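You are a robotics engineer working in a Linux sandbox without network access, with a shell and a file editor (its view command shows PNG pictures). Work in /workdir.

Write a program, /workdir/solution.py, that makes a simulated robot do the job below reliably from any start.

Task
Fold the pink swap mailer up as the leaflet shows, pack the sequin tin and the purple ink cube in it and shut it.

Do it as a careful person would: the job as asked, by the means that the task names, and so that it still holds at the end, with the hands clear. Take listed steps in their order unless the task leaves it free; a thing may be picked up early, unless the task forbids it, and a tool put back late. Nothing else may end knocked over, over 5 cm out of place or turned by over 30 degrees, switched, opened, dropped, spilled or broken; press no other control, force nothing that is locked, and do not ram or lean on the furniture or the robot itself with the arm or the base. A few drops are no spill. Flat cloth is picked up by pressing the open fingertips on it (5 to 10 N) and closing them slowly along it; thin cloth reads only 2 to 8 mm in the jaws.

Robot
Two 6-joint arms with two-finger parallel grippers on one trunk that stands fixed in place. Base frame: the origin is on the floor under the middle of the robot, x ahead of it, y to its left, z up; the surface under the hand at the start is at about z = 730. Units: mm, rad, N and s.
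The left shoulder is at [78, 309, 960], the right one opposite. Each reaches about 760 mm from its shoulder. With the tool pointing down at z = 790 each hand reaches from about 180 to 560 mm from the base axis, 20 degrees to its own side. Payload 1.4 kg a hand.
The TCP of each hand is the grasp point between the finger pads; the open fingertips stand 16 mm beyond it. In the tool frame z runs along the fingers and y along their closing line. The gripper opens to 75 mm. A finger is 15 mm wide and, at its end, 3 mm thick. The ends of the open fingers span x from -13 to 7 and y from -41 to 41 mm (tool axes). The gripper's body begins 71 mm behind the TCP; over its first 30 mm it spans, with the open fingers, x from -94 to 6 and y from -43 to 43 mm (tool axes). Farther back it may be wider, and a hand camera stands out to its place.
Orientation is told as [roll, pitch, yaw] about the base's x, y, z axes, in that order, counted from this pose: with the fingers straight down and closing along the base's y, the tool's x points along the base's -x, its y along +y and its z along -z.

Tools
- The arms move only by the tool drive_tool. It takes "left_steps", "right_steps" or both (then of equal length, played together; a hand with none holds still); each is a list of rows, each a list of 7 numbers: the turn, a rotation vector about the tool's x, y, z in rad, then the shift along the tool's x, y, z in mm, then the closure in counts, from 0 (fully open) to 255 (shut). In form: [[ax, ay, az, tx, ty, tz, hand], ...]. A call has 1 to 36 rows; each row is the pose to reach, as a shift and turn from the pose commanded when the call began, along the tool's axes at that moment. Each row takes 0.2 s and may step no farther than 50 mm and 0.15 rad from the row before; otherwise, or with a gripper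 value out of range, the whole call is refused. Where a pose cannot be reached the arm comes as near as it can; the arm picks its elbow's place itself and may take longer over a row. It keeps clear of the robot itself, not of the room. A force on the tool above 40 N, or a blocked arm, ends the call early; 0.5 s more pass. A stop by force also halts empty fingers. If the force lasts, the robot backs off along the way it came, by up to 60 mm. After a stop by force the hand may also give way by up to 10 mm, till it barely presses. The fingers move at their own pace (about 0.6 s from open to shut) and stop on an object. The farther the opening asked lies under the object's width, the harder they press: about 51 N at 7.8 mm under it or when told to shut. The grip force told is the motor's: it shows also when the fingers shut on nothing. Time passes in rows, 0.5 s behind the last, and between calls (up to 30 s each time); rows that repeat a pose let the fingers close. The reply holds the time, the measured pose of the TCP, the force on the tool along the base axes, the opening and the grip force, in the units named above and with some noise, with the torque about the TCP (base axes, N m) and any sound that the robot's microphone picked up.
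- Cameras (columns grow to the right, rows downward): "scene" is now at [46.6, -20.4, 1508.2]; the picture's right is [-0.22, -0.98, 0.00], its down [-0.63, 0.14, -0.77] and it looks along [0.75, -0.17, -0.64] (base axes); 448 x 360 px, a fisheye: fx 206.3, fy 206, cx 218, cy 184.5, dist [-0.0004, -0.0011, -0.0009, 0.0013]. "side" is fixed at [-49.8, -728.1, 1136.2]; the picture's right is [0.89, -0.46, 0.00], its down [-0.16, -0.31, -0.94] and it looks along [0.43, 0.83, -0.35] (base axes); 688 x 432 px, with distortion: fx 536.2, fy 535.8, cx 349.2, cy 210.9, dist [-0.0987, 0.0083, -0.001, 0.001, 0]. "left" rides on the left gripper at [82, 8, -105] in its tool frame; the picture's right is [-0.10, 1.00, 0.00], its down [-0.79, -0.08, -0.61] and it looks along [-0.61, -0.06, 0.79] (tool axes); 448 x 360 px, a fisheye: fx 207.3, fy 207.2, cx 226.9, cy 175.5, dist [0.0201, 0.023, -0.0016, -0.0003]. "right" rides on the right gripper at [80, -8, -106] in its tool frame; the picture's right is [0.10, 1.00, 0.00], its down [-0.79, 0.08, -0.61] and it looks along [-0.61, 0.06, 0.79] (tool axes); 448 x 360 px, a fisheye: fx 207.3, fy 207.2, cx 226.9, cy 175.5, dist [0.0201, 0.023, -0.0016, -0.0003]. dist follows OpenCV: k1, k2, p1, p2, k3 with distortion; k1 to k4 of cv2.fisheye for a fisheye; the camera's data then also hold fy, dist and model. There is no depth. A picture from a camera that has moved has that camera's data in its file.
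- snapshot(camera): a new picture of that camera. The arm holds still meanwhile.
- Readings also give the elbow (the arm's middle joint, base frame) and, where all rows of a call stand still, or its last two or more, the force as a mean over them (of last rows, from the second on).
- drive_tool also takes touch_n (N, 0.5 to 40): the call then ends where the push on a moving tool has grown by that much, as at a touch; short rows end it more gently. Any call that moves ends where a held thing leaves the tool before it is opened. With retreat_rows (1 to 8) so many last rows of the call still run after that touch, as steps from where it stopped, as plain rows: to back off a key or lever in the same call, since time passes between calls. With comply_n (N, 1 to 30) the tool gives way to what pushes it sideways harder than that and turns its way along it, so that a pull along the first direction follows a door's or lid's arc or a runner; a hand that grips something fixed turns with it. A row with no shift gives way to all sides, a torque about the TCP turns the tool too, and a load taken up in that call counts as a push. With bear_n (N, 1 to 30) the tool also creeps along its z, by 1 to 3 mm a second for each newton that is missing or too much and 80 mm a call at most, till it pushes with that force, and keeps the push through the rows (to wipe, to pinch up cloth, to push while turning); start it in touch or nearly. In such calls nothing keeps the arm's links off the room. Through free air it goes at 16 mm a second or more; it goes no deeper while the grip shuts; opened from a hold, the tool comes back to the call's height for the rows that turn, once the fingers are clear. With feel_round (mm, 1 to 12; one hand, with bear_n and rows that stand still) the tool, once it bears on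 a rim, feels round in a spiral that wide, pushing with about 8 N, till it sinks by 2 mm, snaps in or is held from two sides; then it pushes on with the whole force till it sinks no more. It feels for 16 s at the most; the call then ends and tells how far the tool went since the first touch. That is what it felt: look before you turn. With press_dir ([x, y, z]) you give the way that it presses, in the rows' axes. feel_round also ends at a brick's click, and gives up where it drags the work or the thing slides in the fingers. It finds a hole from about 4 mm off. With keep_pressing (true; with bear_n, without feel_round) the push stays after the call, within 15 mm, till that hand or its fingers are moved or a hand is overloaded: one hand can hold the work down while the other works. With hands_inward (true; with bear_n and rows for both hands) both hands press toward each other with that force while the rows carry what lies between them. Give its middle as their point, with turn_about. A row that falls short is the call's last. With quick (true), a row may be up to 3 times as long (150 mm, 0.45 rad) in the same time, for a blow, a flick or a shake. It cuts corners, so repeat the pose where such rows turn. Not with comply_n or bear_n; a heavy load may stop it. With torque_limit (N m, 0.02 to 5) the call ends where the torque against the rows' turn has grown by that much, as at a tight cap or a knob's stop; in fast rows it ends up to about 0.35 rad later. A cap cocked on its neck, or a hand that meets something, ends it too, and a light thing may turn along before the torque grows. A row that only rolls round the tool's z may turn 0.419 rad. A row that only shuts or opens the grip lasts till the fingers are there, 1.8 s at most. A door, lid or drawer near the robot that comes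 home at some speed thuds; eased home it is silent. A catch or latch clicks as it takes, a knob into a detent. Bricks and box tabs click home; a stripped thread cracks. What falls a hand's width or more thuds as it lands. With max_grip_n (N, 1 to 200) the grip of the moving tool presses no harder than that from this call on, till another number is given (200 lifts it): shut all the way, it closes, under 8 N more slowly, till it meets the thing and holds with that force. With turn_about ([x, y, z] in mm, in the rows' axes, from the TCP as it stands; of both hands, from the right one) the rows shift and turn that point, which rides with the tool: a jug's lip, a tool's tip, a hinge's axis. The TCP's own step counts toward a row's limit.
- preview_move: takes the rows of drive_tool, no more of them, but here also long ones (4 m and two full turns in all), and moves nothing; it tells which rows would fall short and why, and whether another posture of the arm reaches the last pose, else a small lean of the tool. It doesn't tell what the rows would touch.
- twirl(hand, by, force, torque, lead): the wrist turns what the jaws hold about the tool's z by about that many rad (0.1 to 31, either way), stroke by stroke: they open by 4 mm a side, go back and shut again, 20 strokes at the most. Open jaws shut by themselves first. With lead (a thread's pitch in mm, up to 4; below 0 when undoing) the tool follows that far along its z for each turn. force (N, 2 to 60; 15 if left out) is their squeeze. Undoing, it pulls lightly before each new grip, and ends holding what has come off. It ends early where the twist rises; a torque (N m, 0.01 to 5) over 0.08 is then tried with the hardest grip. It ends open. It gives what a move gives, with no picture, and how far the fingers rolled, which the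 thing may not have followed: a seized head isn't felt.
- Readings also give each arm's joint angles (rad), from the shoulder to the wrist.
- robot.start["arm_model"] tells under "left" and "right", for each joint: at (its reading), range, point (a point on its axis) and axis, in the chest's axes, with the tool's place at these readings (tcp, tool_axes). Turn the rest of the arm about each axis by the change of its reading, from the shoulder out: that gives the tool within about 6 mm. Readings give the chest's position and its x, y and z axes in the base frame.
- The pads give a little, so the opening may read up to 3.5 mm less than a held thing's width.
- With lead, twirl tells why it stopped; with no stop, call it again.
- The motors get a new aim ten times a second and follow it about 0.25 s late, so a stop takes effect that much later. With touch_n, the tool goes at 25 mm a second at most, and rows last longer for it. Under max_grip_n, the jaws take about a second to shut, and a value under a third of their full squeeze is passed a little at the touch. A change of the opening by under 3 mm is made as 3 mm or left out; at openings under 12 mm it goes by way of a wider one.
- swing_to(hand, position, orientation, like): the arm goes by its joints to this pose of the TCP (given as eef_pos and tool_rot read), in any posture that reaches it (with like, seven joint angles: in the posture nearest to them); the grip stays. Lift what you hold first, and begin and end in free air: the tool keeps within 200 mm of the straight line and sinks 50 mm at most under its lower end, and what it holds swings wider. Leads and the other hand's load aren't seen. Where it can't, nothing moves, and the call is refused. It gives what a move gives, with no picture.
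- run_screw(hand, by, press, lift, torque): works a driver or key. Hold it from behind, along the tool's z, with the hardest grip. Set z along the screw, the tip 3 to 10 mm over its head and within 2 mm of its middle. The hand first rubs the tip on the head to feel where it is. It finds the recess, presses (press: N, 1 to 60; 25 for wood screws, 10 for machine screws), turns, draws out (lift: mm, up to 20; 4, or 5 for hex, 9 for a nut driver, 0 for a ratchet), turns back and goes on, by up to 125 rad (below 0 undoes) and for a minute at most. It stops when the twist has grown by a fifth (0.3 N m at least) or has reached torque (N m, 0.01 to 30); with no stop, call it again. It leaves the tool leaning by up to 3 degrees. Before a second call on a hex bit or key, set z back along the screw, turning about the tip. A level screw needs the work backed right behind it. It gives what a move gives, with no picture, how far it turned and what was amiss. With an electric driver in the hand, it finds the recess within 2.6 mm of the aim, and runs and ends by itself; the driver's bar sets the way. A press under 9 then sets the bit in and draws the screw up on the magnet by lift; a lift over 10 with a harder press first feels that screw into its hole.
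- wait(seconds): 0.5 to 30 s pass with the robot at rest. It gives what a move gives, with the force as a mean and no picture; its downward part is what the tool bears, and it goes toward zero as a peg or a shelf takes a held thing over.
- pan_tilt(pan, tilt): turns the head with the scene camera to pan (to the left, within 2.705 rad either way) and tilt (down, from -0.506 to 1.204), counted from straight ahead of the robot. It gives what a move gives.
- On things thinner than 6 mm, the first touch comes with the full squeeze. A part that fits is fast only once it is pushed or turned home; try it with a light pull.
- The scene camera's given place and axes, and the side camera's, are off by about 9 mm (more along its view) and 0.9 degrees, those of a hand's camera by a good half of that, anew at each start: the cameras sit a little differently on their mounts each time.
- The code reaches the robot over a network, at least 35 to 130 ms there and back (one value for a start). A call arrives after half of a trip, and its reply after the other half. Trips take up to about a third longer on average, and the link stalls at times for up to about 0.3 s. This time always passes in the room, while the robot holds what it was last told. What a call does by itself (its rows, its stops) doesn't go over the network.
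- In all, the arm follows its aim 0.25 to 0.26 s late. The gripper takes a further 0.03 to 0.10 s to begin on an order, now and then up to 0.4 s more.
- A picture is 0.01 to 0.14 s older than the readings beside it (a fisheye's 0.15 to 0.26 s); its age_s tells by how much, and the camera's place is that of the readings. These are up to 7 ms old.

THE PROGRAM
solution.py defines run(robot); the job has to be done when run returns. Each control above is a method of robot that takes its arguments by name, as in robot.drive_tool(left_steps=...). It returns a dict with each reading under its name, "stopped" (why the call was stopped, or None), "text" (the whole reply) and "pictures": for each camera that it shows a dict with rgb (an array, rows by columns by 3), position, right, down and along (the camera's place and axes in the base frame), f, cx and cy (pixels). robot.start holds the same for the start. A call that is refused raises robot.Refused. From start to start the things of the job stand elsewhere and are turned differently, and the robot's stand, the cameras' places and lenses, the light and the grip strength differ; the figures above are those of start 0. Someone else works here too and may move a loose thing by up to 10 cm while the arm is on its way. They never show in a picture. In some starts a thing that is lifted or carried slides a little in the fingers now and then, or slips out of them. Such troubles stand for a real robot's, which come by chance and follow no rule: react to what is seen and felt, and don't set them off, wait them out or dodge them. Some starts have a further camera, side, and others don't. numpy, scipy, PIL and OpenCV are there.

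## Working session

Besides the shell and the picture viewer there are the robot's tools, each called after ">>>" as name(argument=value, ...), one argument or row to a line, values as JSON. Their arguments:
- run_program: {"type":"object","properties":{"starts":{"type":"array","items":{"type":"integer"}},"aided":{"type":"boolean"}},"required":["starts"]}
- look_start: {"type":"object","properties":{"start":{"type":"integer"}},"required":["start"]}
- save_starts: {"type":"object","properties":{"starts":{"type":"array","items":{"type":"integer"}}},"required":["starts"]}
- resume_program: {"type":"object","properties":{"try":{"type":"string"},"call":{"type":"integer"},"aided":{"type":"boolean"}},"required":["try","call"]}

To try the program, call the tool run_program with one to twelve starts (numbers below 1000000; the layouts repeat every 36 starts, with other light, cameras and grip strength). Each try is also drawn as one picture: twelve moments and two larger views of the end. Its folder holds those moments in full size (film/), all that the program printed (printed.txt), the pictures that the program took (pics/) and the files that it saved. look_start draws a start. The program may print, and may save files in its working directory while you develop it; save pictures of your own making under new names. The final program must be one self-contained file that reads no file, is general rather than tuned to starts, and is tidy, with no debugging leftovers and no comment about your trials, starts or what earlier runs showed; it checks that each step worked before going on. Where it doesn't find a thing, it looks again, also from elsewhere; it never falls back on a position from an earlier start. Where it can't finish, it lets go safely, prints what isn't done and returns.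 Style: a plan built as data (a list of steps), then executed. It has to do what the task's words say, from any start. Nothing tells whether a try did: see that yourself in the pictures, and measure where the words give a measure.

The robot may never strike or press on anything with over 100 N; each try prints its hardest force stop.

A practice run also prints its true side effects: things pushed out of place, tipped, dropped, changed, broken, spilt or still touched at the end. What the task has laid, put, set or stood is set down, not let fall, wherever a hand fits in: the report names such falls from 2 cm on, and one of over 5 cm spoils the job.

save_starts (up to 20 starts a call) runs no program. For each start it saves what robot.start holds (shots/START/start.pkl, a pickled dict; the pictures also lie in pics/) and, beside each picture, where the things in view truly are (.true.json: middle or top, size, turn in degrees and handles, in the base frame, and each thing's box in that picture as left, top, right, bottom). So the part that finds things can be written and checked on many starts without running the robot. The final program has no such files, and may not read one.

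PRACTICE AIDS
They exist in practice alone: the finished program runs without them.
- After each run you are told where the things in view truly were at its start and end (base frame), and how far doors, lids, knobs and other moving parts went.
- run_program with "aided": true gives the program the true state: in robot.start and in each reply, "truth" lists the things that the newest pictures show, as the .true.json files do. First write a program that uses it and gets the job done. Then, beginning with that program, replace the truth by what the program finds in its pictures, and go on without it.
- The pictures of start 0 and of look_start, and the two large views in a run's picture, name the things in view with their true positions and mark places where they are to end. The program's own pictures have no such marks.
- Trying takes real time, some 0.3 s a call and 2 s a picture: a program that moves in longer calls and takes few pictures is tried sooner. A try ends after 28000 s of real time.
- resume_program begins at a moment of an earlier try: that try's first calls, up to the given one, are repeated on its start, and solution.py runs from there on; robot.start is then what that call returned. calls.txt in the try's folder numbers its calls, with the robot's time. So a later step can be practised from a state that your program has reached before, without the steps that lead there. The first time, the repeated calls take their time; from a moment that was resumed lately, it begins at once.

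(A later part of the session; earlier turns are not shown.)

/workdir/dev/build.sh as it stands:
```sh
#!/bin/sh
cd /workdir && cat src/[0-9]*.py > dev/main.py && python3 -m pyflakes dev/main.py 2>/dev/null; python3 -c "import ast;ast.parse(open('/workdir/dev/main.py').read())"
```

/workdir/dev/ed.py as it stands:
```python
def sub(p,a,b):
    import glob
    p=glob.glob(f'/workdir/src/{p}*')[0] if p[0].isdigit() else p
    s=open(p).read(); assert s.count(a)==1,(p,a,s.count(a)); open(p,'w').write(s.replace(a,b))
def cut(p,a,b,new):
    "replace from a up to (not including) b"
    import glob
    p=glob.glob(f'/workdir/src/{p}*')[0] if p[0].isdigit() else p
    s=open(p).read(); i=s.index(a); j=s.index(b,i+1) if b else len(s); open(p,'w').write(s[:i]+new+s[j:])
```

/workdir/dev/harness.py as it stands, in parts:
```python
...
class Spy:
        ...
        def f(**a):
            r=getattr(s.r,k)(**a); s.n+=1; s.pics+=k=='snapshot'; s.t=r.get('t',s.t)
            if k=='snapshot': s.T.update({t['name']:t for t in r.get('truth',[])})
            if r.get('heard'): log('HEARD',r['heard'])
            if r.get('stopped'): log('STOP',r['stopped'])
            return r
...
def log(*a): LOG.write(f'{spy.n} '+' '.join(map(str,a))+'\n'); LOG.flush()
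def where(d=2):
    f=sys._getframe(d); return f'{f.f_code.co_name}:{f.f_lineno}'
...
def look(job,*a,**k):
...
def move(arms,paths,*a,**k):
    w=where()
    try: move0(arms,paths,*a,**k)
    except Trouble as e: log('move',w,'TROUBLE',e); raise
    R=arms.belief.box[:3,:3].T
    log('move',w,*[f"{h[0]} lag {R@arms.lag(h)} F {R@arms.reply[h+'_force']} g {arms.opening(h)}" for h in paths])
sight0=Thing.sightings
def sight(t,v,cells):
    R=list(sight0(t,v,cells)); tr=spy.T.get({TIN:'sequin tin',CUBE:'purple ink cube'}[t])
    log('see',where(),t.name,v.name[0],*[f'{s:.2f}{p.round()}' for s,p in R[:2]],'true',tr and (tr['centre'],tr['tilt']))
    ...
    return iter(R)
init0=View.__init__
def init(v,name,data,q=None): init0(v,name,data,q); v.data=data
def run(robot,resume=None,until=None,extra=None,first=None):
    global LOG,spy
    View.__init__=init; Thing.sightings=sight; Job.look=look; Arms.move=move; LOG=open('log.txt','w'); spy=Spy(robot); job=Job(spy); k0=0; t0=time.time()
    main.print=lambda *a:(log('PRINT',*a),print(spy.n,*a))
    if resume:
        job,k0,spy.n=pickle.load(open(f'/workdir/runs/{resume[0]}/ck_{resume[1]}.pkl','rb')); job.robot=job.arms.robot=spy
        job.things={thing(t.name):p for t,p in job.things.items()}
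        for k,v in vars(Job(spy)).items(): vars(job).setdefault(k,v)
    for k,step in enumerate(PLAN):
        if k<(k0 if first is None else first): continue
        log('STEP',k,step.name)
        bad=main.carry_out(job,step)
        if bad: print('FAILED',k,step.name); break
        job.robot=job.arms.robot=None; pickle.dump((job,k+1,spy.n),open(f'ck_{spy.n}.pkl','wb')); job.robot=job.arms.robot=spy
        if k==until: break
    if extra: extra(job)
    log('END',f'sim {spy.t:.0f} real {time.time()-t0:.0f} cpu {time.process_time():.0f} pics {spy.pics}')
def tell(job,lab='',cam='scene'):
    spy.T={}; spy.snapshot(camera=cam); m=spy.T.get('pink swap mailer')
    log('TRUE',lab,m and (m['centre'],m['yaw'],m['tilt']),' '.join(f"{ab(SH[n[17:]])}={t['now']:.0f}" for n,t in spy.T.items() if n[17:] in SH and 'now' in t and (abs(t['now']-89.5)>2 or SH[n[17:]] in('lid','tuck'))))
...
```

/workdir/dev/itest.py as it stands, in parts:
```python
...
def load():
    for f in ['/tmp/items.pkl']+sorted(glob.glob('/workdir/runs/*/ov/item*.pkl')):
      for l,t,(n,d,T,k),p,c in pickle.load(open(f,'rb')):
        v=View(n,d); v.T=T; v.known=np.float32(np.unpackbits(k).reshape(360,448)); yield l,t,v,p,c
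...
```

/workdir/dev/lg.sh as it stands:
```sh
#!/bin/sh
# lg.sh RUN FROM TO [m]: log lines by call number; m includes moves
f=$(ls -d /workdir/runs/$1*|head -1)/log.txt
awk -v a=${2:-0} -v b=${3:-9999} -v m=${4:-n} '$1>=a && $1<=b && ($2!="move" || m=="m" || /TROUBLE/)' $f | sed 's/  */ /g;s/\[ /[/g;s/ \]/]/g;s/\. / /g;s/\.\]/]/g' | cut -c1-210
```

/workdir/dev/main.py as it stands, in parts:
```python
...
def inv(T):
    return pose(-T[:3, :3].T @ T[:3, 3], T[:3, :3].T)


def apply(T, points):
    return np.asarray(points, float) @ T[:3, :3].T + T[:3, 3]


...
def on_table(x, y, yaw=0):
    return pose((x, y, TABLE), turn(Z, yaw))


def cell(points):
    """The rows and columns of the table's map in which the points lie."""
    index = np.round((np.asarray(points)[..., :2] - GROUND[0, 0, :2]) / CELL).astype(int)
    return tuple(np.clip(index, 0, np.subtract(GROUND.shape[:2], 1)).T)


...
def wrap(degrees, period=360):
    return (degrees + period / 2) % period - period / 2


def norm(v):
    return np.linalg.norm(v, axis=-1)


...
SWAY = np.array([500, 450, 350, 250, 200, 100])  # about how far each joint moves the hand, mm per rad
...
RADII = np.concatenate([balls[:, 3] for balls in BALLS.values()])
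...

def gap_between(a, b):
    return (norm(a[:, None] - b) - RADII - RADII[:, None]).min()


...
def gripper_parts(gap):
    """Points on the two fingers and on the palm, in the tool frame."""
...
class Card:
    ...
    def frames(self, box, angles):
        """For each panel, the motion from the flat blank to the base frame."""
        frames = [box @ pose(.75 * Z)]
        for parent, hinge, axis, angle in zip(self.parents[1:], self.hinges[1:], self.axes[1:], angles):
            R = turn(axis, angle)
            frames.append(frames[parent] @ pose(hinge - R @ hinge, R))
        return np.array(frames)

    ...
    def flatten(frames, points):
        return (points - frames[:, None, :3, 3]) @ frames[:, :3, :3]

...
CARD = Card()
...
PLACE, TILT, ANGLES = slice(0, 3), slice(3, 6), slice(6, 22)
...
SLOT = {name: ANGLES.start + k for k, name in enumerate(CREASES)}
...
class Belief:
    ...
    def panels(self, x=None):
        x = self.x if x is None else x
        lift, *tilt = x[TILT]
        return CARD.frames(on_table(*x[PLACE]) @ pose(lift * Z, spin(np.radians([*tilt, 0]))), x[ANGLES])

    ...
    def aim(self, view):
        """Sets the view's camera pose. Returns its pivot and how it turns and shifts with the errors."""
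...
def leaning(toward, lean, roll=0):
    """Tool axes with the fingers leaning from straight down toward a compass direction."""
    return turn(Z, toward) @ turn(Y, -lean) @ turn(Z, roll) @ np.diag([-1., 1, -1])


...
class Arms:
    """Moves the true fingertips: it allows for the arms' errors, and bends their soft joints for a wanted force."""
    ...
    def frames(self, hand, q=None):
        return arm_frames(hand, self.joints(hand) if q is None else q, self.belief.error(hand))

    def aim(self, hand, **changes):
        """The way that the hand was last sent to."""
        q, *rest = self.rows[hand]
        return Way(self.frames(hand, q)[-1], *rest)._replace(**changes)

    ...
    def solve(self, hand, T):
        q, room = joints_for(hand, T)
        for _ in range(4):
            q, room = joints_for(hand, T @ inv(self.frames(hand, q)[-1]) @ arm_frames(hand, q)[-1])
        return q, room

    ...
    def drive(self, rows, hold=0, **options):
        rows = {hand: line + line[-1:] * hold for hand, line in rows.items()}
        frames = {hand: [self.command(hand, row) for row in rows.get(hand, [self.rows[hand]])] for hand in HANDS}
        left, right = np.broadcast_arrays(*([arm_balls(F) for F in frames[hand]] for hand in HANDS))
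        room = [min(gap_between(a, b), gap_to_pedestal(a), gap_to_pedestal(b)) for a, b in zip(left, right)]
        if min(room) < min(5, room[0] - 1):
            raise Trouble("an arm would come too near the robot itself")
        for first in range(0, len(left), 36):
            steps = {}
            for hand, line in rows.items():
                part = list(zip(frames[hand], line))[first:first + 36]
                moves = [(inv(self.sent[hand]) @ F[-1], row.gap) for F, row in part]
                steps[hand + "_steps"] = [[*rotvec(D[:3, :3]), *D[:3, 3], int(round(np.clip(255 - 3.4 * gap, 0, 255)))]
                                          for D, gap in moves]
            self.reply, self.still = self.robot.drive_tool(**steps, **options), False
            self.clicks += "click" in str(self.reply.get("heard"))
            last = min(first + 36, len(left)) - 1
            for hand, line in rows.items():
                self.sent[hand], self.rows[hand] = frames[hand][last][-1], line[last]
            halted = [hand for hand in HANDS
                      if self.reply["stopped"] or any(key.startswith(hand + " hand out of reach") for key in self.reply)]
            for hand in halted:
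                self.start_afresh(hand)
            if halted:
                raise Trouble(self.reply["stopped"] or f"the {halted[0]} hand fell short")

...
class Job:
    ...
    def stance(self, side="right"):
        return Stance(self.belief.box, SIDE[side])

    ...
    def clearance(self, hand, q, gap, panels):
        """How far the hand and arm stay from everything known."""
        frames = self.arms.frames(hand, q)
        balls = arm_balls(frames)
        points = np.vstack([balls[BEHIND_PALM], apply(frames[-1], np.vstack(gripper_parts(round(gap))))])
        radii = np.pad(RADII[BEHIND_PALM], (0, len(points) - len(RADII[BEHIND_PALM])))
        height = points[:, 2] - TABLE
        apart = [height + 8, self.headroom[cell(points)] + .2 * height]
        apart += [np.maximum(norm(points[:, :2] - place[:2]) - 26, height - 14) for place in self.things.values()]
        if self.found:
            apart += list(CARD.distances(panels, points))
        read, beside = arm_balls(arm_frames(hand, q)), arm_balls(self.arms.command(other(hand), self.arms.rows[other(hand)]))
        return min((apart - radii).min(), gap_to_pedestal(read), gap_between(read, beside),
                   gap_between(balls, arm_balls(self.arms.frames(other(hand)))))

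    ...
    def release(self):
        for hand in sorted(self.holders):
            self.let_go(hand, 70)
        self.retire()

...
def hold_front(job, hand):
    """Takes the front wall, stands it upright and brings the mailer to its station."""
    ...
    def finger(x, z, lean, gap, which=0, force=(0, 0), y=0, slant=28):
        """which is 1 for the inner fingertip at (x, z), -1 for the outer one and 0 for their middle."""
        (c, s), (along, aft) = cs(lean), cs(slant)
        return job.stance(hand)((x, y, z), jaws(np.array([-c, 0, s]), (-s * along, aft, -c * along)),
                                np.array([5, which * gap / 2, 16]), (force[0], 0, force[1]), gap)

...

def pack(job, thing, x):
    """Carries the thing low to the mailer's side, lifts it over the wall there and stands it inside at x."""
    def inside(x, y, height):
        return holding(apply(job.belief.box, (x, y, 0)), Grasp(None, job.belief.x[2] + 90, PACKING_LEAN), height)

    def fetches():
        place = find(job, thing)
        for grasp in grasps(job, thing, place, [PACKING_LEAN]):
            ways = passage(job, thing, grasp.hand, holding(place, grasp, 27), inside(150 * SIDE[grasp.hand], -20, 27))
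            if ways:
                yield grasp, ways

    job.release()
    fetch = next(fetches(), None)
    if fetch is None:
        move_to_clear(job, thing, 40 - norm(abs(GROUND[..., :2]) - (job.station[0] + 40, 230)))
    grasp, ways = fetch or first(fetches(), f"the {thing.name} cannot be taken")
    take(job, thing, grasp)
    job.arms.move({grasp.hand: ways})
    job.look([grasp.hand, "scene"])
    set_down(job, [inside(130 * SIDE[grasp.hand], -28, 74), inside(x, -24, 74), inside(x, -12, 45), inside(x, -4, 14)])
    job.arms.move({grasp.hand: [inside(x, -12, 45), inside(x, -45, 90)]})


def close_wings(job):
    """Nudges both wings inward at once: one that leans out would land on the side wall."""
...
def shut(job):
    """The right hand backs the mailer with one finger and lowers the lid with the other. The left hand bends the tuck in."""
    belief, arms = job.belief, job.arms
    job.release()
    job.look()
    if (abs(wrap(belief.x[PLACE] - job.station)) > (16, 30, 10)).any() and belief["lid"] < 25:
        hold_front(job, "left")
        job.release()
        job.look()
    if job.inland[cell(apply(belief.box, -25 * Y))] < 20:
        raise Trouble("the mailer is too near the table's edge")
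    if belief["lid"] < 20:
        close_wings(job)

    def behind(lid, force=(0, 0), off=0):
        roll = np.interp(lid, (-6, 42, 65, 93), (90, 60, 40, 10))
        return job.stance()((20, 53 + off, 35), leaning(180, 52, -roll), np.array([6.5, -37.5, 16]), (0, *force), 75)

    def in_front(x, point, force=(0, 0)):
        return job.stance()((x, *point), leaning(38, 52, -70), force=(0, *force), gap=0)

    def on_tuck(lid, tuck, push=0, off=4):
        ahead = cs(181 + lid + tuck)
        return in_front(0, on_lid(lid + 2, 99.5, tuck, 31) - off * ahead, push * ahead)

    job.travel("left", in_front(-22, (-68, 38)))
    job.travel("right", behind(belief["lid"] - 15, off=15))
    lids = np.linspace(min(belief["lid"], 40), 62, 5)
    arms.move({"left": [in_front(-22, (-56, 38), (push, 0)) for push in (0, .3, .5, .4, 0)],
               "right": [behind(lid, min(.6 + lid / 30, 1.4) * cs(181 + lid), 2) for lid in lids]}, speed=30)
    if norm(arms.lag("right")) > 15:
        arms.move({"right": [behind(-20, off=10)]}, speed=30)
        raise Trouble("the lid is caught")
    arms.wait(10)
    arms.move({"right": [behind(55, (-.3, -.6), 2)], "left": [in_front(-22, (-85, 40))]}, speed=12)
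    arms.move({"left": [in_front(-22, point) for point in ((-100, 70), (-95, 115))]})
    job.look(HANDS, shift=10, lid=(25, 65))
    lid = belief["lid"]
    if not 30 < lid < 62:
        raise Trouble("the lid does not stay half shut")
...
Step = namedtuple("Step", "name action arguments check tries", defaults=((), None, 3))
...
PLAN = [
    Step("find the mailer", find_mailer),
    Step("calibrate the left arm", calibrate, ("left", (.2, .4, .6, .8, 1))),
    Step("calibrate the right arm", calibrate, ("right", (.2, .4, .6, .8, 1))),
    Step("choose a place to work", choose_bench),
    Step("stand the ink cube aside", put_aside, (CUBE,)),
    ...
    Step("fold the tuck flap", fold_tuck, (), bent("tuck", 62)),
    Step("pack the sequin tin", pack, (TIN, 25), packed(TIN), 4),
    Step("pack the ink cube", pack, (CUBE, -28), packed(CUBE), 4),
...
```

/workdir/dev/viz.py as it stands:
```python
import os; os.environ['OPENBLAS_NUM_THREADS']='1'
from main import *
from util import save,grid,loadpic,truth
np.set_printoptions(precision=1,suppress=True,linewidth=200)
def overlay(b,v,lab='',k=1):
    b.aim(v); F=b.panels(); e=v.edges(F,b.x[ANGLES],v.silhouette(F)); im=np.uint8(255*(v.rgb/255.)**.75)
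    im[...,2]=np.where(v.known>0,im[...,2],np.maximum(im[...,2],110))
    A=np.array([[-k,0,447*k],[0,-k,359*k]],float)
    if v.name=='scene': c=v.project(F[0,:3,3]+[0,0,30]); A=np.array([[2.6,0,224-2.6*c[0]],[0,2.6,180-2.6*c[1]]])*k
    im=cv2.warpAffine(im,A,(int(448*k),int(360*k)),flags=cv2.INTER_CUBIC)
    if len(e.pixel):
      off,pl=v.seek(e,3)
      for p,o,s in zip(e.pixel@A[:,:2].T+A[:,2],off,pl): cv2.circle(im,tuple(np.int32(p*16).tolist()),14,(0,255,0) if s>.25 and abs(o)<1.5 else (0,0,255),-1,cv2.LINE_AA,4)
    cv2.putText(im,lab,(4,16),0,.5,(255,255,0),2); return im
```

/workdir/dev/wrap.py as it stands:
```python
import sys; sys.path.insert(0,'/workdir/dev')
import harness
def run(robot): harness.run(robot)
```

>>> run_program(
  starts=[0],
)

```text
start 0: the program ran to its end; ended at 20 s after 14 calls; force stops 0; side effects: none; picture: runs/076_start0/film.png
truly, at the start (base frame, mm): pink swap mailer middle [412.0, -37.0, 731.0], turned 48.0 degrees; sequin tin middle [276.0, -311.0, 739.0], turned 41.0 degrees; pink swap mailer inside top [409.0, -35.0, 732.0], turned 48.0 degrees; purple ink cube middle [468.0, 210.0, 739.0], turned -111.0 degrees; pink swap mailer left front ear middle [399.0, -161.0, 731.0], turned to -0.0 degrees (shut 90.0, open 0.0); pink swap mailer left inner wall middle [307.0, -153.0, 731.0], turned to -0.0 degrees (shut 90.0, open 0.0); pink swap mailer left wall top middle [324.0, -134.0, 731.0], turned to -0.0 degrees (shut 90.0, open 0.0); pink swap mailer left outer wall middle [342.0, -115.0, 731.0], turned to -0.0 degrees (shut 90.0, open 0.0); teal pennant middle [282.0, 485.0, 738.0], turned -90.0 degrees; purple pennant middle [352.0, 460.0, 738.0], turned -90.0 degrees; pink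 swap mailer front wall middle [468.0, -87.0, 731.0], turned to 0.0 degrees (shut 90.0, open 0.0); pink swap mailer left back ear middle [291.0, -62.0, 731.0], turned to 0.0 degrees (shut 90.0, open 0.0); yellow pennant middle [352.0, 535.0, 738.0], turned -90.0 degrees; pink pennant middle [282.0, 585.0, 738.0], turned -90.0 degrees; beige release board middle [387.0, 532.0, 732.0], turned -90.0 degrees; letter r sticker middle [422.0, 485.0, 738.0], turned -90.0 degrees
truly, at the end (base frame, mm): pink swap mailer middle [412.0, -37.0, 731.0], turned 48.0 degrees; sequin tin middle [276.0, -311.0, 739.0], turned 41.0 degrees; pink swap mailer inside top [409.0, -35.0, 732.0], turned 48.0 degrees; purple ink cube middle [468.0, 210.0, 739.0], turned -111.0 degrees; pink swap mailer back wall middle [357.0, 13.0, 731.0], turned to -0.0 degrees (shut 90.0, open 0.0); pink swap mailer lid middle [302.0, 63.0, 731.0], turned to -0.0 degrees (shut 90.0, open 0.0); pink swap mailer front wall middle [468.0, -87.0, 731.0], turned to 0.0 degrees (shut 90.0, open 0.0); pink swap mailer right outer wall middle [483.0, 40.0, 731.0], turned to -0.0 degrees (shut 90.0, open 0.0); pink swap mailer left back ear middle [291.0, -62.0, 731.0], turned to 0.0 degrees (shut 90.0, open 0.0); pink swap mailer left lid wing middle [240.0, -2.0, 731.0], turned to 0.0 degrees (shut 90.0, open 0.0); pink swap mailer right front ear middle [534.0, -12.0, 731.0], turned to -0.0 degrees (shut 90.0, open 0.0); pink swap mailer right wall top middle [501.0, 60.0, 731.0], turned to -0.0 degrees (shut 90.0, open 0.0); pink swap mailer right back ear middle [425.0, 86.0, 731.0], turned to 0.0 degrees (shut 90.0, open 0.0); pink swap mailer left outer wall middle [342.0, -115.0, 731.0], turned to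 -0.0 degrees (shut 90.0, open 0.0); pink swap mailer right lid wing middle [361.0, 131.0, 731.0], turned to 0.0 degrees (shut 90.0, open 0.0); pink swap mailer right inner wall middle [518.0, 79.0, 731.0], turned to -0.0 degrees (shut 90.0, open 0.0)
truly, parts that move: pink swap mailer left front ear turns from 90 (shut) to 0 (open) degrees: -0 at the start, -0 to -0 on the way, -0 at the end; pink swap mailer left inner wall turns from 90 (shut) to 0 (open) degrees: -0 at the start, -0 to -0 on the way, -0 at the end; pink swap mailer left wall top turns from 90 (shut) to 0 (open) degrees: -0 at the start, -0 to -0 on the way, -0 at the end; pink swap mailer left outer wall turns from 90 (shut) to 0 (open) degrees: -0 at the start, -0 to -0 on the way, -0 at the end; pink swap mailer front wall turns from 90 (shut) to 0 (open) degrees: 0 at the start, 0 to 0 on the way, 0 at the end; pink swap mailer left back ear turns from 90 (shut) to 0 (open) degrees: 0 at the start, 0 to 0 on the way, 0 at the end; pink swap mailer right outer wall turns from 90 (shut) to 0 (open) degrees: -0 at the start, -0 to -0 on the way, -0 at the end; pink swap mailer right front ear turns from 90 (shut) to 0 (open) degrees: -0 at the start, -0 to -0 on the way, -0 at the end
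75 toe []
75 mid []
0 toe []
0 mid []
```

```bash
cd /workdir && cat > /tmp/e3.py <<'E'
import sys; sys.path.insert(0,'/workdir/dev')
from ed import *
sub('20','''def gap_between(a, b):
    return (norm(a[:, None] - b) - RADII - RADII[:, None]).min()
''','''def gap_between(a, b, fingers=True):
    """Between two arms. The robot's own guard, which goes by the readings, does not count finger against finger."""
    gaps = norm(a[:, None] - b) - RADII - RADII[:, None]
    return gaps.min() if fingers else min(gaps[3:].min(), gaps[:, 3:].min())
''')
sub('60','min(gap_between(a, b), gap_to','min(gap_between(a, b, False), gap_to')
sub('70','gap_between(read, beside)','gap_between(read, beside, False)')
sub('88','''def pack(job''','''def make_room(job):
    """Stands the mailer a little farther out, where the hands have room in front of it."""
    job.station = np.array([max(job.station[0], 445), 0, -96])
    if (abs(wrap(job.belief.x[PLACE] - job.station)) > (12, 30, 7)).any() and job.belief["lid"] < 25:
        hold_front(job, "left")
        there = on_table(*job.station) @ inv(job.belief.box) @ job.arms.frames("left")[-1]
        job.arms.move({"left": [job.arms.aim("left", T=there)]}, speed=50)
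        job.belief.x[PLACE] = job.station
    job.release()
    job.look()


def pack(job''')
cut('88','''    if (abs(wrap(belief.x[PLACE] - job.station)) > (16''','''    if job.inland[cell(apply(belief.box, -25''','''    make_room(job)
''')
sub('88','''    belief, arms = job.belief, job.arms
    job.release()
    job.look()
''','''    belief, arms = job.belief, job.arms
''')
sub('99','''    Step("pack the sequin''','''    Step("make room in front of the mailer", make_room),
    Step("pack the sequin''')
sub('dev/harness.py','''for h in paths])
''','''for h in paths])
    if w.split(':')[0] in TELL: tell(None)
TELL=[]
''')
E
python3 /tmp/e3.py && sh dev/build.sh && cat > solution.py <<'E'
import sys; sys.path.insert(0,'/workdir/dev')
import harness
harness.TELL+=['shut','close_wings']
def run(robot): harness.run(robot,resume=('075_start1',397),first=25)
E
```

```text
(no output)
```

>>> resume_program(
  try="075_start1",
  call=397,
  aided=true,
)

```text
start 1: the program ran to its end; ended at 907 s after 129 calls; force stops 0; side effects: none; picture: runs/077_start1/film.png
truly, at the start (base frame, mm): pink swap mailer middle [507.0, -92.0, 731.0], turned -25.0 degrees; sequin tin middle [376.0, -281.0, 739.0], turned -133.0 degrees; pink swap mailer inside top [509.0, -88.0, 732.0], turned -25.0 degrees; purple ink cube middle [418.0, 294.0, 739.0], turned -170.0 degrees; pink swap mailer left front ear middle [385.0, -116.0, 731.0], turned to -0.0 degrees (shut 90.0, open 0.0); pink swap mailer left inner wall middle [365.0, -25.0, 731.0], turned to -0.0 degrees (shut 90.0, open 0.0); pink swap mailer front wall middle [475.0, -160.0, 731.0], turned to 0.0 degrees (shut 90.0, open 0.0); pink swap mailer left wall top middle [388.0, -36.0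, 731.0], turned to -0.0 degrees (shut 90.0, open 0.0); pink swap mailer left outer wall middle [412.0, -47.0, 731.0], turned to -0.0 degrees (shut 90.0, open 0.0); pink swap mailer left back ear middle [447.0, 17.0, 731.0], turned to 0.0 degrees (shut 90.0, open 0.0); pink swap mailer left lid wing middle [490.0, 83.0, 731.0], turned to 0.0 degrees (shut 90.0, open 0.0); pink swap mailer right front ear middle [566.0, -201.0, 731.0], turned to -0.0 degrees (shut 90.0, open 0.0); pink swap mailer back wall middle [539.0, -24.0, 731.0], turned to -0.0 degrees (shut 90.0, open 0.0); pink swap mailer right outer wall middle [602.0, -137.0, 731.0], turned to -0.0 degrees (shut 90.0, open 0.0); pink swap mailer lid middle [570.0, 43.0, 731.0], turned to -0.0 degrees (shut 90.0, open 0.0); pink swap mailer right wall top middle [626.0, -148.0, 731.0], turned to -0.0 degrees (shut 90.0, open 0.0)
truly, at the end (base frame, mm): pink swap mailer middle [454.0, 68.0, 731.0], turned -59.0 degrees; sequin tin middle [464.0, 37.0, 741.0], turned -109.0 degrees; pink swap mailer inside top [458.0, 70.0, 732.0], turned -59.0 degrees; purple ink cube middle [442.0, 82.0, 741.0], turned -152.0 degrees; pink swap mailer front wall middle [411.0, 42.0, 755.0], turned to 89.7 degrees (shut 90.0, open 0.0); pink swap mailer right wall top middle [495.0, 1.0, 779.0], turned to 88.5 degrees (shut 90.0, open 0.0); pink swap mailer right lid wing middle [532.0, 31.0, 834.0], turned to 92.6 degrees (shut 90.0, open 0.0); pink swap mailer right outer wall middle [496.0, -1.0, 755.0], turned to 89.4 degrees (shut 90.0, open 0.0); pink swap mailer right inner wall middle [493.0, 3.0, 756.0], turned to 90.6 degrees (shut 90.0, open 0.0); pink swap mailer right back ear middle [520.0, 16.0, 753.0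], turned to 89.4 degrees (shut 90.0, open 0.0); pink swap mailer right front ear middle [470.0, -14.0, 753.0], turned to 89.4 degrees (shut 90.0, open 0.0); pink swap mailer left front ear middle [389.0, 121.0, 753.0], turned to 89.4 degrees (shut 90.0, open 0.0); pink swap mailer left wall top middle [414.0, 136.0, 779.0], turned to 88.0 degrees (shut 90.0, open 0.0); pink swap mailer left inner wall middle [415.0, 134.0, 756.0], turned to 91.1 degrees (shut 90.0, open 0.0); pink swap mailer left outer wall middle [413.0, 138.0, 755.0], turned to 89.4 degrees (shut 90.0, open 0.0); pink swap mailer back wall middle [498.0, 95.0, 755.0], turned to 90.0 degrees (shut 90.0, open 0.0)
truly, parts that move: pink swap mailer left front ear turns from 90 (shut) to 0 (open) degrees: -0 at the start, -0 to 155 on the way, 89.4 at the end; pink swap mailer left inner wall turns from 90 (shut) to 0 (open) degrees: -0 at the start, -0 to 108 on the way, 91.1 at the end; pink swap mailer front wall turns from 90 (shut) to 0 (open) degrees: 0 at the start, 0 to 91.1 on the way, 89.7 at the end; pink swap mailer left wall top turns from 90 (shut) to 0 (open) degrees: -0 at the start, -0 to 103.3 on the way, 88 at the end; pink swap mailer left outer wall turns from 90 (shut) to 0 (open) degrees: -0 at the start, -0 to 90.5 on the way, 89.4 at the end; pink swap mailer left back ear turns from 90 (shut) to 0 (open) degrees: 0 at the start, -60.1 to 148.2 on the way, 89.4 at the end; pink swap mailer left lid wing turns from 90 (shut) to 0 (open) degrees: 0 at the start, 0 to 160 on the way, 93.6 at the end; pink swap mailer right front ear turns from 90 (shut) to 0 (open) degrees: -0 at the start, -0.3 to 153.6 on the way, 89.4 at the end
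436 shut the lid: the lid is caught
481 shut the lid: the lid is caught
526 shut the lid: the lid is caught
FAILED 25 shut the lid
```

```bash
cd /workdir && sh dev/lg.sh 077 415 450 m | grep -v let_go; ls runs/077_start1/pics | grep png | head -22 | tr '\n' ' '; ls runs/077_start1/film
```

```text
421 look make_room:1556 lrs [0.93] [443 1 -97] d [-3.7 4.6 0.1] L=-13 T=74 LW=90 RW=95/93 
424 move close_wings:1591 l lag [-1.1 0.5 -1.6] F [-0.8 0.5 -0.2] g 0.0 r lag [0.6 1.3 -1.5] F [1.2 -0.9 0.3] g 0.0
425 TRUE ([447.0, -5.0, 731.0], -97.0, 0) RW=114 LW=112 T=73 L=-17
426 move close_wings:1592 l lag [-1.9 0 3.2] F [0.1 -0.4 -1.1] g 0.0 r lag [1.5 1.2 1.5] F [-0.6 3.2 -0.5] g 0.0
427 TRUE ([447.0, -5.0, 731.0], -97.0, 0) LW=94 RW=97 T=73 L=-17
430 look close_wings:1593 lr [1.0] [444 -1 -97] d [-2.7 4.3 0.1] L=-16/-17 T=74/73 LW=95/94 RW=98/97 
433 move shut:1619 l lag [-0.6 -0.4 -0.7] F [0.7 -0.7 0.9] g 0.0 r lag [-4.9 10.3 11] F [0.7 1.3 -0.7] g 74.8
434 TRUE ([441.0, 67.0, 731.0], -68.0, 0) RW=97
435 move shut:1622 r lag [1.1 -2.5 -1.3] F [-1 1.9 -0.6] g 74.8
436 TRUE ([447.0, 68.0, 731.0], -64.0, 0) RW=96 L=-16
436 PRINT shut the lid: the lid is caught
444 look carry_out:1714 lrs [0.92] [447 76 -68] d [-4.3 3.1 -0] L=-15 T=74/73 LW=93/93 RW=99 
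447 look hold_front:1393 lrs [0.91] [447 76 -68] d [-4.3 3.3 0] L=-15 T=74 LW=94/93 RW=99 
450 look hold_front:1402 l [0.97] [447 76 -68] d [-3.9 3.1 0.1] L=-16/-16 T=73/73 LW=94/93 RW=98 
449_left.png 450_right.png 451_scene.png 454_left.png 460_left.png 461_right.png 468_left.png 469_right.png 470_scene.png 474_scene.png 476_scene.png 478_left.png 479_right.png 483_scene.png 485_scene.png 491_left.png 492_right.png 493_scene.png 494_left.png 495_right.png 496_scene.png 499_left.png 00_0s.png
01_50s.png
02_101s.png
03_179s.png
04_295s.png
05_451s.png
06_724s.png
07_774s.png
08_812s.png
09_841s.png
10_890s.png
11_907s.png
```

```bash
cd /workdir && cat > /tmp/t11.py <<'E'
import sys; sys.path.insert(0,'/workdir/dev')
from dry import *
import harness
job=pickle.load(open('runs/075_start1/ck_397.pkl','rb'))[0]; b=job.belief; A=job.arms; b.x[PLACE]=444,0,-96
def behind(roll,off,x=20): return job.stance()((x,53+off,35),leaning(180,52,-roll),np.array([6.5,-37.5,16]),gap=75)
k=CARD.names.index('lid')
def depth(w):
    "signed distance of gripper points behind the lid (only those over its outline)"
    P=apply(w.T,np.vstack(gripper_parts(75))); f=CARD.flatten(b.panels(),P)[k]; m=(abs(f[:,0])<74)&(f[:,1]>99)&(f[:,1]<200); i=np.argmax(np.where(m,f[:,2],-999)); return f'{-f[i,2]:.0f}@({f[i,0]:.0f},{f[i,1]-99:.0f})'
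for lid in (-20,-15,-10,0,15,30,45,54):
    b.x[SLOT['lid']]=lid
    print(lid,'now',depth(behind(np.interp(lid,(-6,42,65,93),(90,60,40,10)),2)),'|',[f'{r},{o}: {depth(behind(r,o))}' for r,o in ((90,15),(100,15),(110,15),(110,2),(100,2)) if lid<=0])
print([round(A.solve('right',behind(r,15).T)[1],2) for r in (90,100,110)], [A.solve('right',behind(r,15).T)[0].round(2).tolist() for r in (90,110)])
E
python3 /tmp/t11.py
```

```text
-20 now -36@(59,100) | ['90,15: -20@(67,95)', '100,15: -11@(67,98)', '110,15: -1@(69,99)', '110,2: -13@(69,95)', '100,2: -23@(67,93)']
-15 now -26@(33,99) | ['90,15: -12@(67,96)', '100,15: -2@(67,98)', '110,15: 7@(74,54)', '110,2: -6@(74,51)', '100,2: -14@(67,95)']
-10 now -16@(67,94) | ['90,15: -3@(67,97)', '100,15: 7@(67,98)', '110,15: 10@(73,15)', '110,2: -3@(73,13)', '100,2: -6@(67,96)']
0 now -4@(41,92) | ['90,15: 14@(67,96)', '100,15: 14@(73,13)', '110,15: 12@(73,13)', '110,2: -1@(73,13)', '100,2: 1@(73,13)']
15 now -3@(-26,48) | []
30 now -2@(-23,48) | []
45 now -1@(-19,52) | []
54 now -2@(-15,55) | []
[np.float64(0.71), np.float64(0.7), np.float64(0.69)] [[0.28, 1.05, 1.23, 0.38, -0.83, 0.59], [0.25, 1.12, 1.17, 0.42, -0.84, 0.9]]
```

```bash
cd /workdir && cat > /tmp/e4.py <<'E'
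import sys; sys.path.insert(0,'/workdir/dev')
from ed import *
sub('88','np.interp(lid, (-6, 42, 65, 93), (90, 60, 40, 10))','np.interp(lid, (-32, 0, 15, 42, 65, 93), (116, 92, 77, 60, 40, 10))')
sub('88','behind(belief["lid"] - 15, off=15)','behind(belief["lid"] - 15, off=22)')
sub('88','np.linspace(min(belief["lid"], 40), 62, 5)','np.linspace(np.clip(belief["lid"], 0, 40), 62, 5)')
sub('88','[behind(-20, off=10)]','[behind(0, off=8), behind(-25, off=22)]')
sub('dev/harness.py','''init0=View''','''swing0=Arms.swing; JOB=[None]
def swing(arms,hand,legs):
    j=JOB[0]; P=j.belief.panels(); c=[j.clearance(hand,q,g,P) for a,b,g in legs for q in np.linspace(a,b,2+int(abs(np.subtract(a,b))@SWAY/12))]
    if min(c)<5: log('TIGHT',where(3),hand[0],'start %.0f min %.0f end %.0f'%(c[0],min(c),c[-1]))
    swing0(arms,hand,legs)
init0=View''')
sub('dev/harness.py','View.__init__=init;','View.__init__=init; Arms.swing=swing;')
sub('dev/harness.py','''    for k,step in enumerate(PLAN):''','''    JOB[0]=job
    for k,step in enumerate(PLAN):''')
E
python3 /tmp/e4.py && sh dev/build.sh
```

```text
(no output)
```

>>> resume_program(
  try="075_start1",
  call=397,
  aided=true,
)

```text
start 1: the program ran to its end; ended at 832 s after 65 calls; force stops 0; side effects: none; picture: runs/078_start1/film.png
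truly, at the start (base frame, mm): pink swap mailer middle [507.0, -92.0, 731.0], turned -25.0 degrees; sequin tin middle [376.0, -281.0, 739.0], turned -133.0 degrees; pink swap mailer inside top [509.0, -88.0, 732.0], turned -25.0 degrees; purple ink cube middle [418.0, 294.0, 739.0], turned -170.0 degrees; pink swap mailer left front ear middle [385.0, -116.0, 731.0], turned to -0.0 degrees (shut 90.0, open 0.0); pink swap mailer left inner wall middle [365.0, -25.0, 731.0], turned to -0.0 degrees (shut 90.0, open 0.0); pink swap mailer front wall middle [475.0, -160.0, 731.0], turned to 0.0 degrees (shut 90.0, open 0.0); pink swap mailer left wall top middle [388.0, -36.0, 731.0], turned to -0.0 degrees (shut 90.0, open 0.0); pink swap mailer left outer wall middle [412.0, -47.0, 731.0], turned to -0.0 degrees (shut 90.0, open 0.0); pink swap mailer left back ear middle [447.0, 17.0, 731.0], turned to 0.0 degrees (shut 90.0, open 0.0); pink swap mailer left lid wing middle [490.0, 83.0, 731.0], turned to 0.0 degrees (shut 90.0, open 0.0); pink swap mailer right front ear middle [566.0, -201.0, 731.0], turned to -0.0 degrees (shut 90.0, open 0.0); pink swap mailer back wall middle [539.0, -24.0, 731.0], turned to -0.0 degrees (shut 90.0, open 0.0); pink swap mailer right outer wall middle [602.0, -137.0, 731.0], turned to -0.0 degrees (shut 90.0, open 0.0); pink swap mailer lid middle [570.0, 43.0, 731.0], turned to -0.0 degrees (shut 90.0, open 0.0); pink swap mailer right wall top middle [626.0, -148.0, 731.0], turned to -0.0 degrees (shut 90.0, open 0.0)
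truly, at the end (base frame, mm): pink swap mailer middle [422.0, 0.0, 731.0], turned -98.0 degrees; sequin tin middle [413.0, -23.0, 741.0], turned -143.0 degrees; pink swap mailer right wall top middle [410.0, -78.0, 779.0], turned to 88.5 degrees (shut 90.0, open 0.0); pink swap mailer front wall middle [371.0, 7.0, 755.0], turned to 89.1 degrees (shut 90.0, open 0.0); pink swap mailer tuck flap middle [373.0, 7.0, 754.0], turned to 88.5 degrees (shut 90.0, open 0.0); pink swap mailer right lid wing middle [410.0, -70.0, 759.0], turned to 96.7 degrees (shut 90.0, open 0.0); pink swap mailer right inner wall middle [411.0, -75.0, 756.0], turned to 90.6 degrees (shut 90.0, open 0.0); pink swap mailer lid middle [422.0, 0.0, 777.0], turned to 91.0 degrees (shut 90.0, open 0.0); pink swap mailer right outer wall middle [410.0, -80.0, 755.0], turned to 89.4 degrees (shut 90.0, open 0.0); pink swap mailer left wall top middle [433.0, 78.0, 779.0], turned to 88.0 degrees (shut 90.0, open 0.0); pink swap mailer left lid wing middle [431.0, 71.0, 759.0], turned to 93.4 degrees (shut 90.0, open 0.0); pink swap mailer back wall middle [471.0, -7.0, 755.0], turned to 91.4 degrees (shut 90.0, open 0.0); pink swap mailer left inner wall middle [433.0, 75.0, 756.0], turned to 91.1 degrees (shut 90.0, open 0.0); pink swap mailer left outer wall middle [433.0, 80.0, 755.0], turned to 89.4 degrees (shut 90.0, open 0.0); mailer leaflet middle [822.0, -33.0, 863.0], turned -97.0 degrees
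truly, parts that move: pink swap mailer left front ear turns from 90 (shut) to 0 (open) degrees: -0 at the start, -0 to 89.4 on the way, 89.4 at the end; pink swap mailer left inner wall turns from 90 (shut) to 0 (open) degrees: -0 at the start, -0 to 91.1 on the way, 91.1 at the end; pink swap mailer front wall turns from 90 (shut) to 0 (open) degrees: 0 at the start, 0 to 90.9 on the way, 89.1 at the end; pink swap mailer left wall top turns from 90 (shut) to 0 (open) degrees: -0 at the start, -0 to 88 on the way, 88 at the end; pink swap mailer left outer wall turns from 90 (shut) to 0 (open) degrees: -0 at the start, -0 to 89.4 on the way, 89.4 at the end; pink swap mailer left back ear turns from 90 (shut) to 0 (open) degrees: 0 at the start, 0 to 0 on the way, 0 at the end; pink swap mailer left lid wing turns from 90 (shut) to 0 (open) degrees: 0 at the start, 0 to 111.7 on the way, 93.4 at the end; pink swap mailer right front ear turns from 90 (shut) to 0 (open) degrees: -0 at the start, -0 to 89.4 on the way, 89.4 at the end
```

```bash
cd /workdir && sh dev/lg.sh 078 398 520 m | grep -v "let_go\|hold_front\|make_room" | cut -c1-150
```

```text
424 move close_wings:1591 l lag [-2 2 -1.5] F [-0.8 0.5 -0.1] g 0.0 r lag [0.3 0.8 -1.7] F [1.4 -0.9 0.3] g 0.0
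425 TRUE ([447.0, -6.0, 731.0], -97.0, 0) RW=114 LW=112 T=73 L=-17
426 move close_wings:1592 l lag [-1.4 -0.9 2.6] F [0.6 2.2 -1] g 0.0 r lag [1.4 0.3 1.7] F [0.7 -0.4 0.1] g 0.0
427 TRUE ([447.0, -6.0, 731.0], -97.0, 0) LW=94 RW=97 T=73 L=-17
430 look close_wings:1593 lr [0.99] [444 -2 -97] d [-3 4.4 0.2] L=-16/-17 T=74/73 LW=95/94 RW=98/97 
433 move shut:1619 l lag [-0.5 3.2 1.7] F [-0.5 -1.1 -0.6] g 0.0 r lag [-0.2 -3.9 -2.5] F [-1 4.1 1.5] g 74.8
434 TRUE ([444.0, -6.0, 731.0], -99.0, 0) L=56 B=92 T=73 RW=97 LW=94
436 move shut:1625 r lag [-2 0.8 2.2] F [-0.3 0.5 1.2] g 74.7 l lag [0.5 -0.7 0.8] F [0.2 -0.5 -0.9] g 0.0
437 TRUE ([425.0, -2.0, 731.0], -96.0, 0) B=92 L=38 RW=97 T=73 LW=94
438 move shut:1626 l lag [0.4 1.8 1.2] F [1.2 -0.1 -0.1] g 0.0
439 TRUE ([425.0, -2.0, 731.0], -96.0, 0) B=92 L=38 T=73 RW=97 LW=94
442 look shut:1627 lr [0.88] [422 3 -96] d [-3.2 5.4 0.3] L=39/38 T=73/73 LW=92/94 RW=94/97 
443 move shut:1631 l lag [0.1 1.3 -0.6] F [-0.4 0.2 -0.1] g 0.0 r lag [-2.1 -0.4 1.5] F [-0.3 2.1 0] g 74.7
444 TRUE ([421.0, -1.0, 731.0], -94.0, 0) T=73 L=33 RW=97 LW=94
445 move shut:1632 l lag [0.5 0.4 -1.6] F [0.1 -1.8 1.4] g 0.0 r lag [-0.8 2.2 2.5] F [-0.5 2 1.2] g 74.8
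446 TRUE ([423.0, -1.0, 731.0], -94.0, 0) T=120 L=42 RW=97 LW=94
447 move shut:1635 l lag [3.6 4.1 6.5] F [-0 -0.9 -0.9] g 0.0 r lag [0.5 4.3 -1.2] F [-0.2 1.9 1.7] g 74.8
448 TRUE ([423.0, -1.0, 731.0], -95.0, 0) T=123 L=72 B=92 RW=97 LW=94
451 move shut:1638 l lag [-0.7 -0.7 0.9] F [1.4 0.2 0.1] g 0.0 r lag [-3 6 6.1] F [-0.8 0.7 1.4] g 74.8
452 TRUE ([422.0, 0.0, 731.0], -98.0, 0) L=85 RW=97 T=94 LW=93
453 move shut:1639 r lag [-0 4.5 2.1] F [-0 1.3 2.9] g 74.8
454 TRUE ([422.0, 0.0, 731.0], -98.0, 0) L=91 RW=97 T=88 LW=93
456 move shut:1641 r lag [1.6 0.5 -0.9] F [1.1 -1.7 2] g 74.7
457 TRUE ([422.0, 0.0, 731.0], -98.0, 0) L=91 RW=97 T=88 LW=93
462 look shut:1644 lrs [0.96] [418 4 -98] d [-3.7 4.1 0.2] L=91/91 T=85/88 LW=92/93 RW=94/97 
462 END sim 832 real 127 cpu 6 pics 27
```

```bash
cd /workdir && cp dev/wrap.py solution.py
```

```text
(no output)
```

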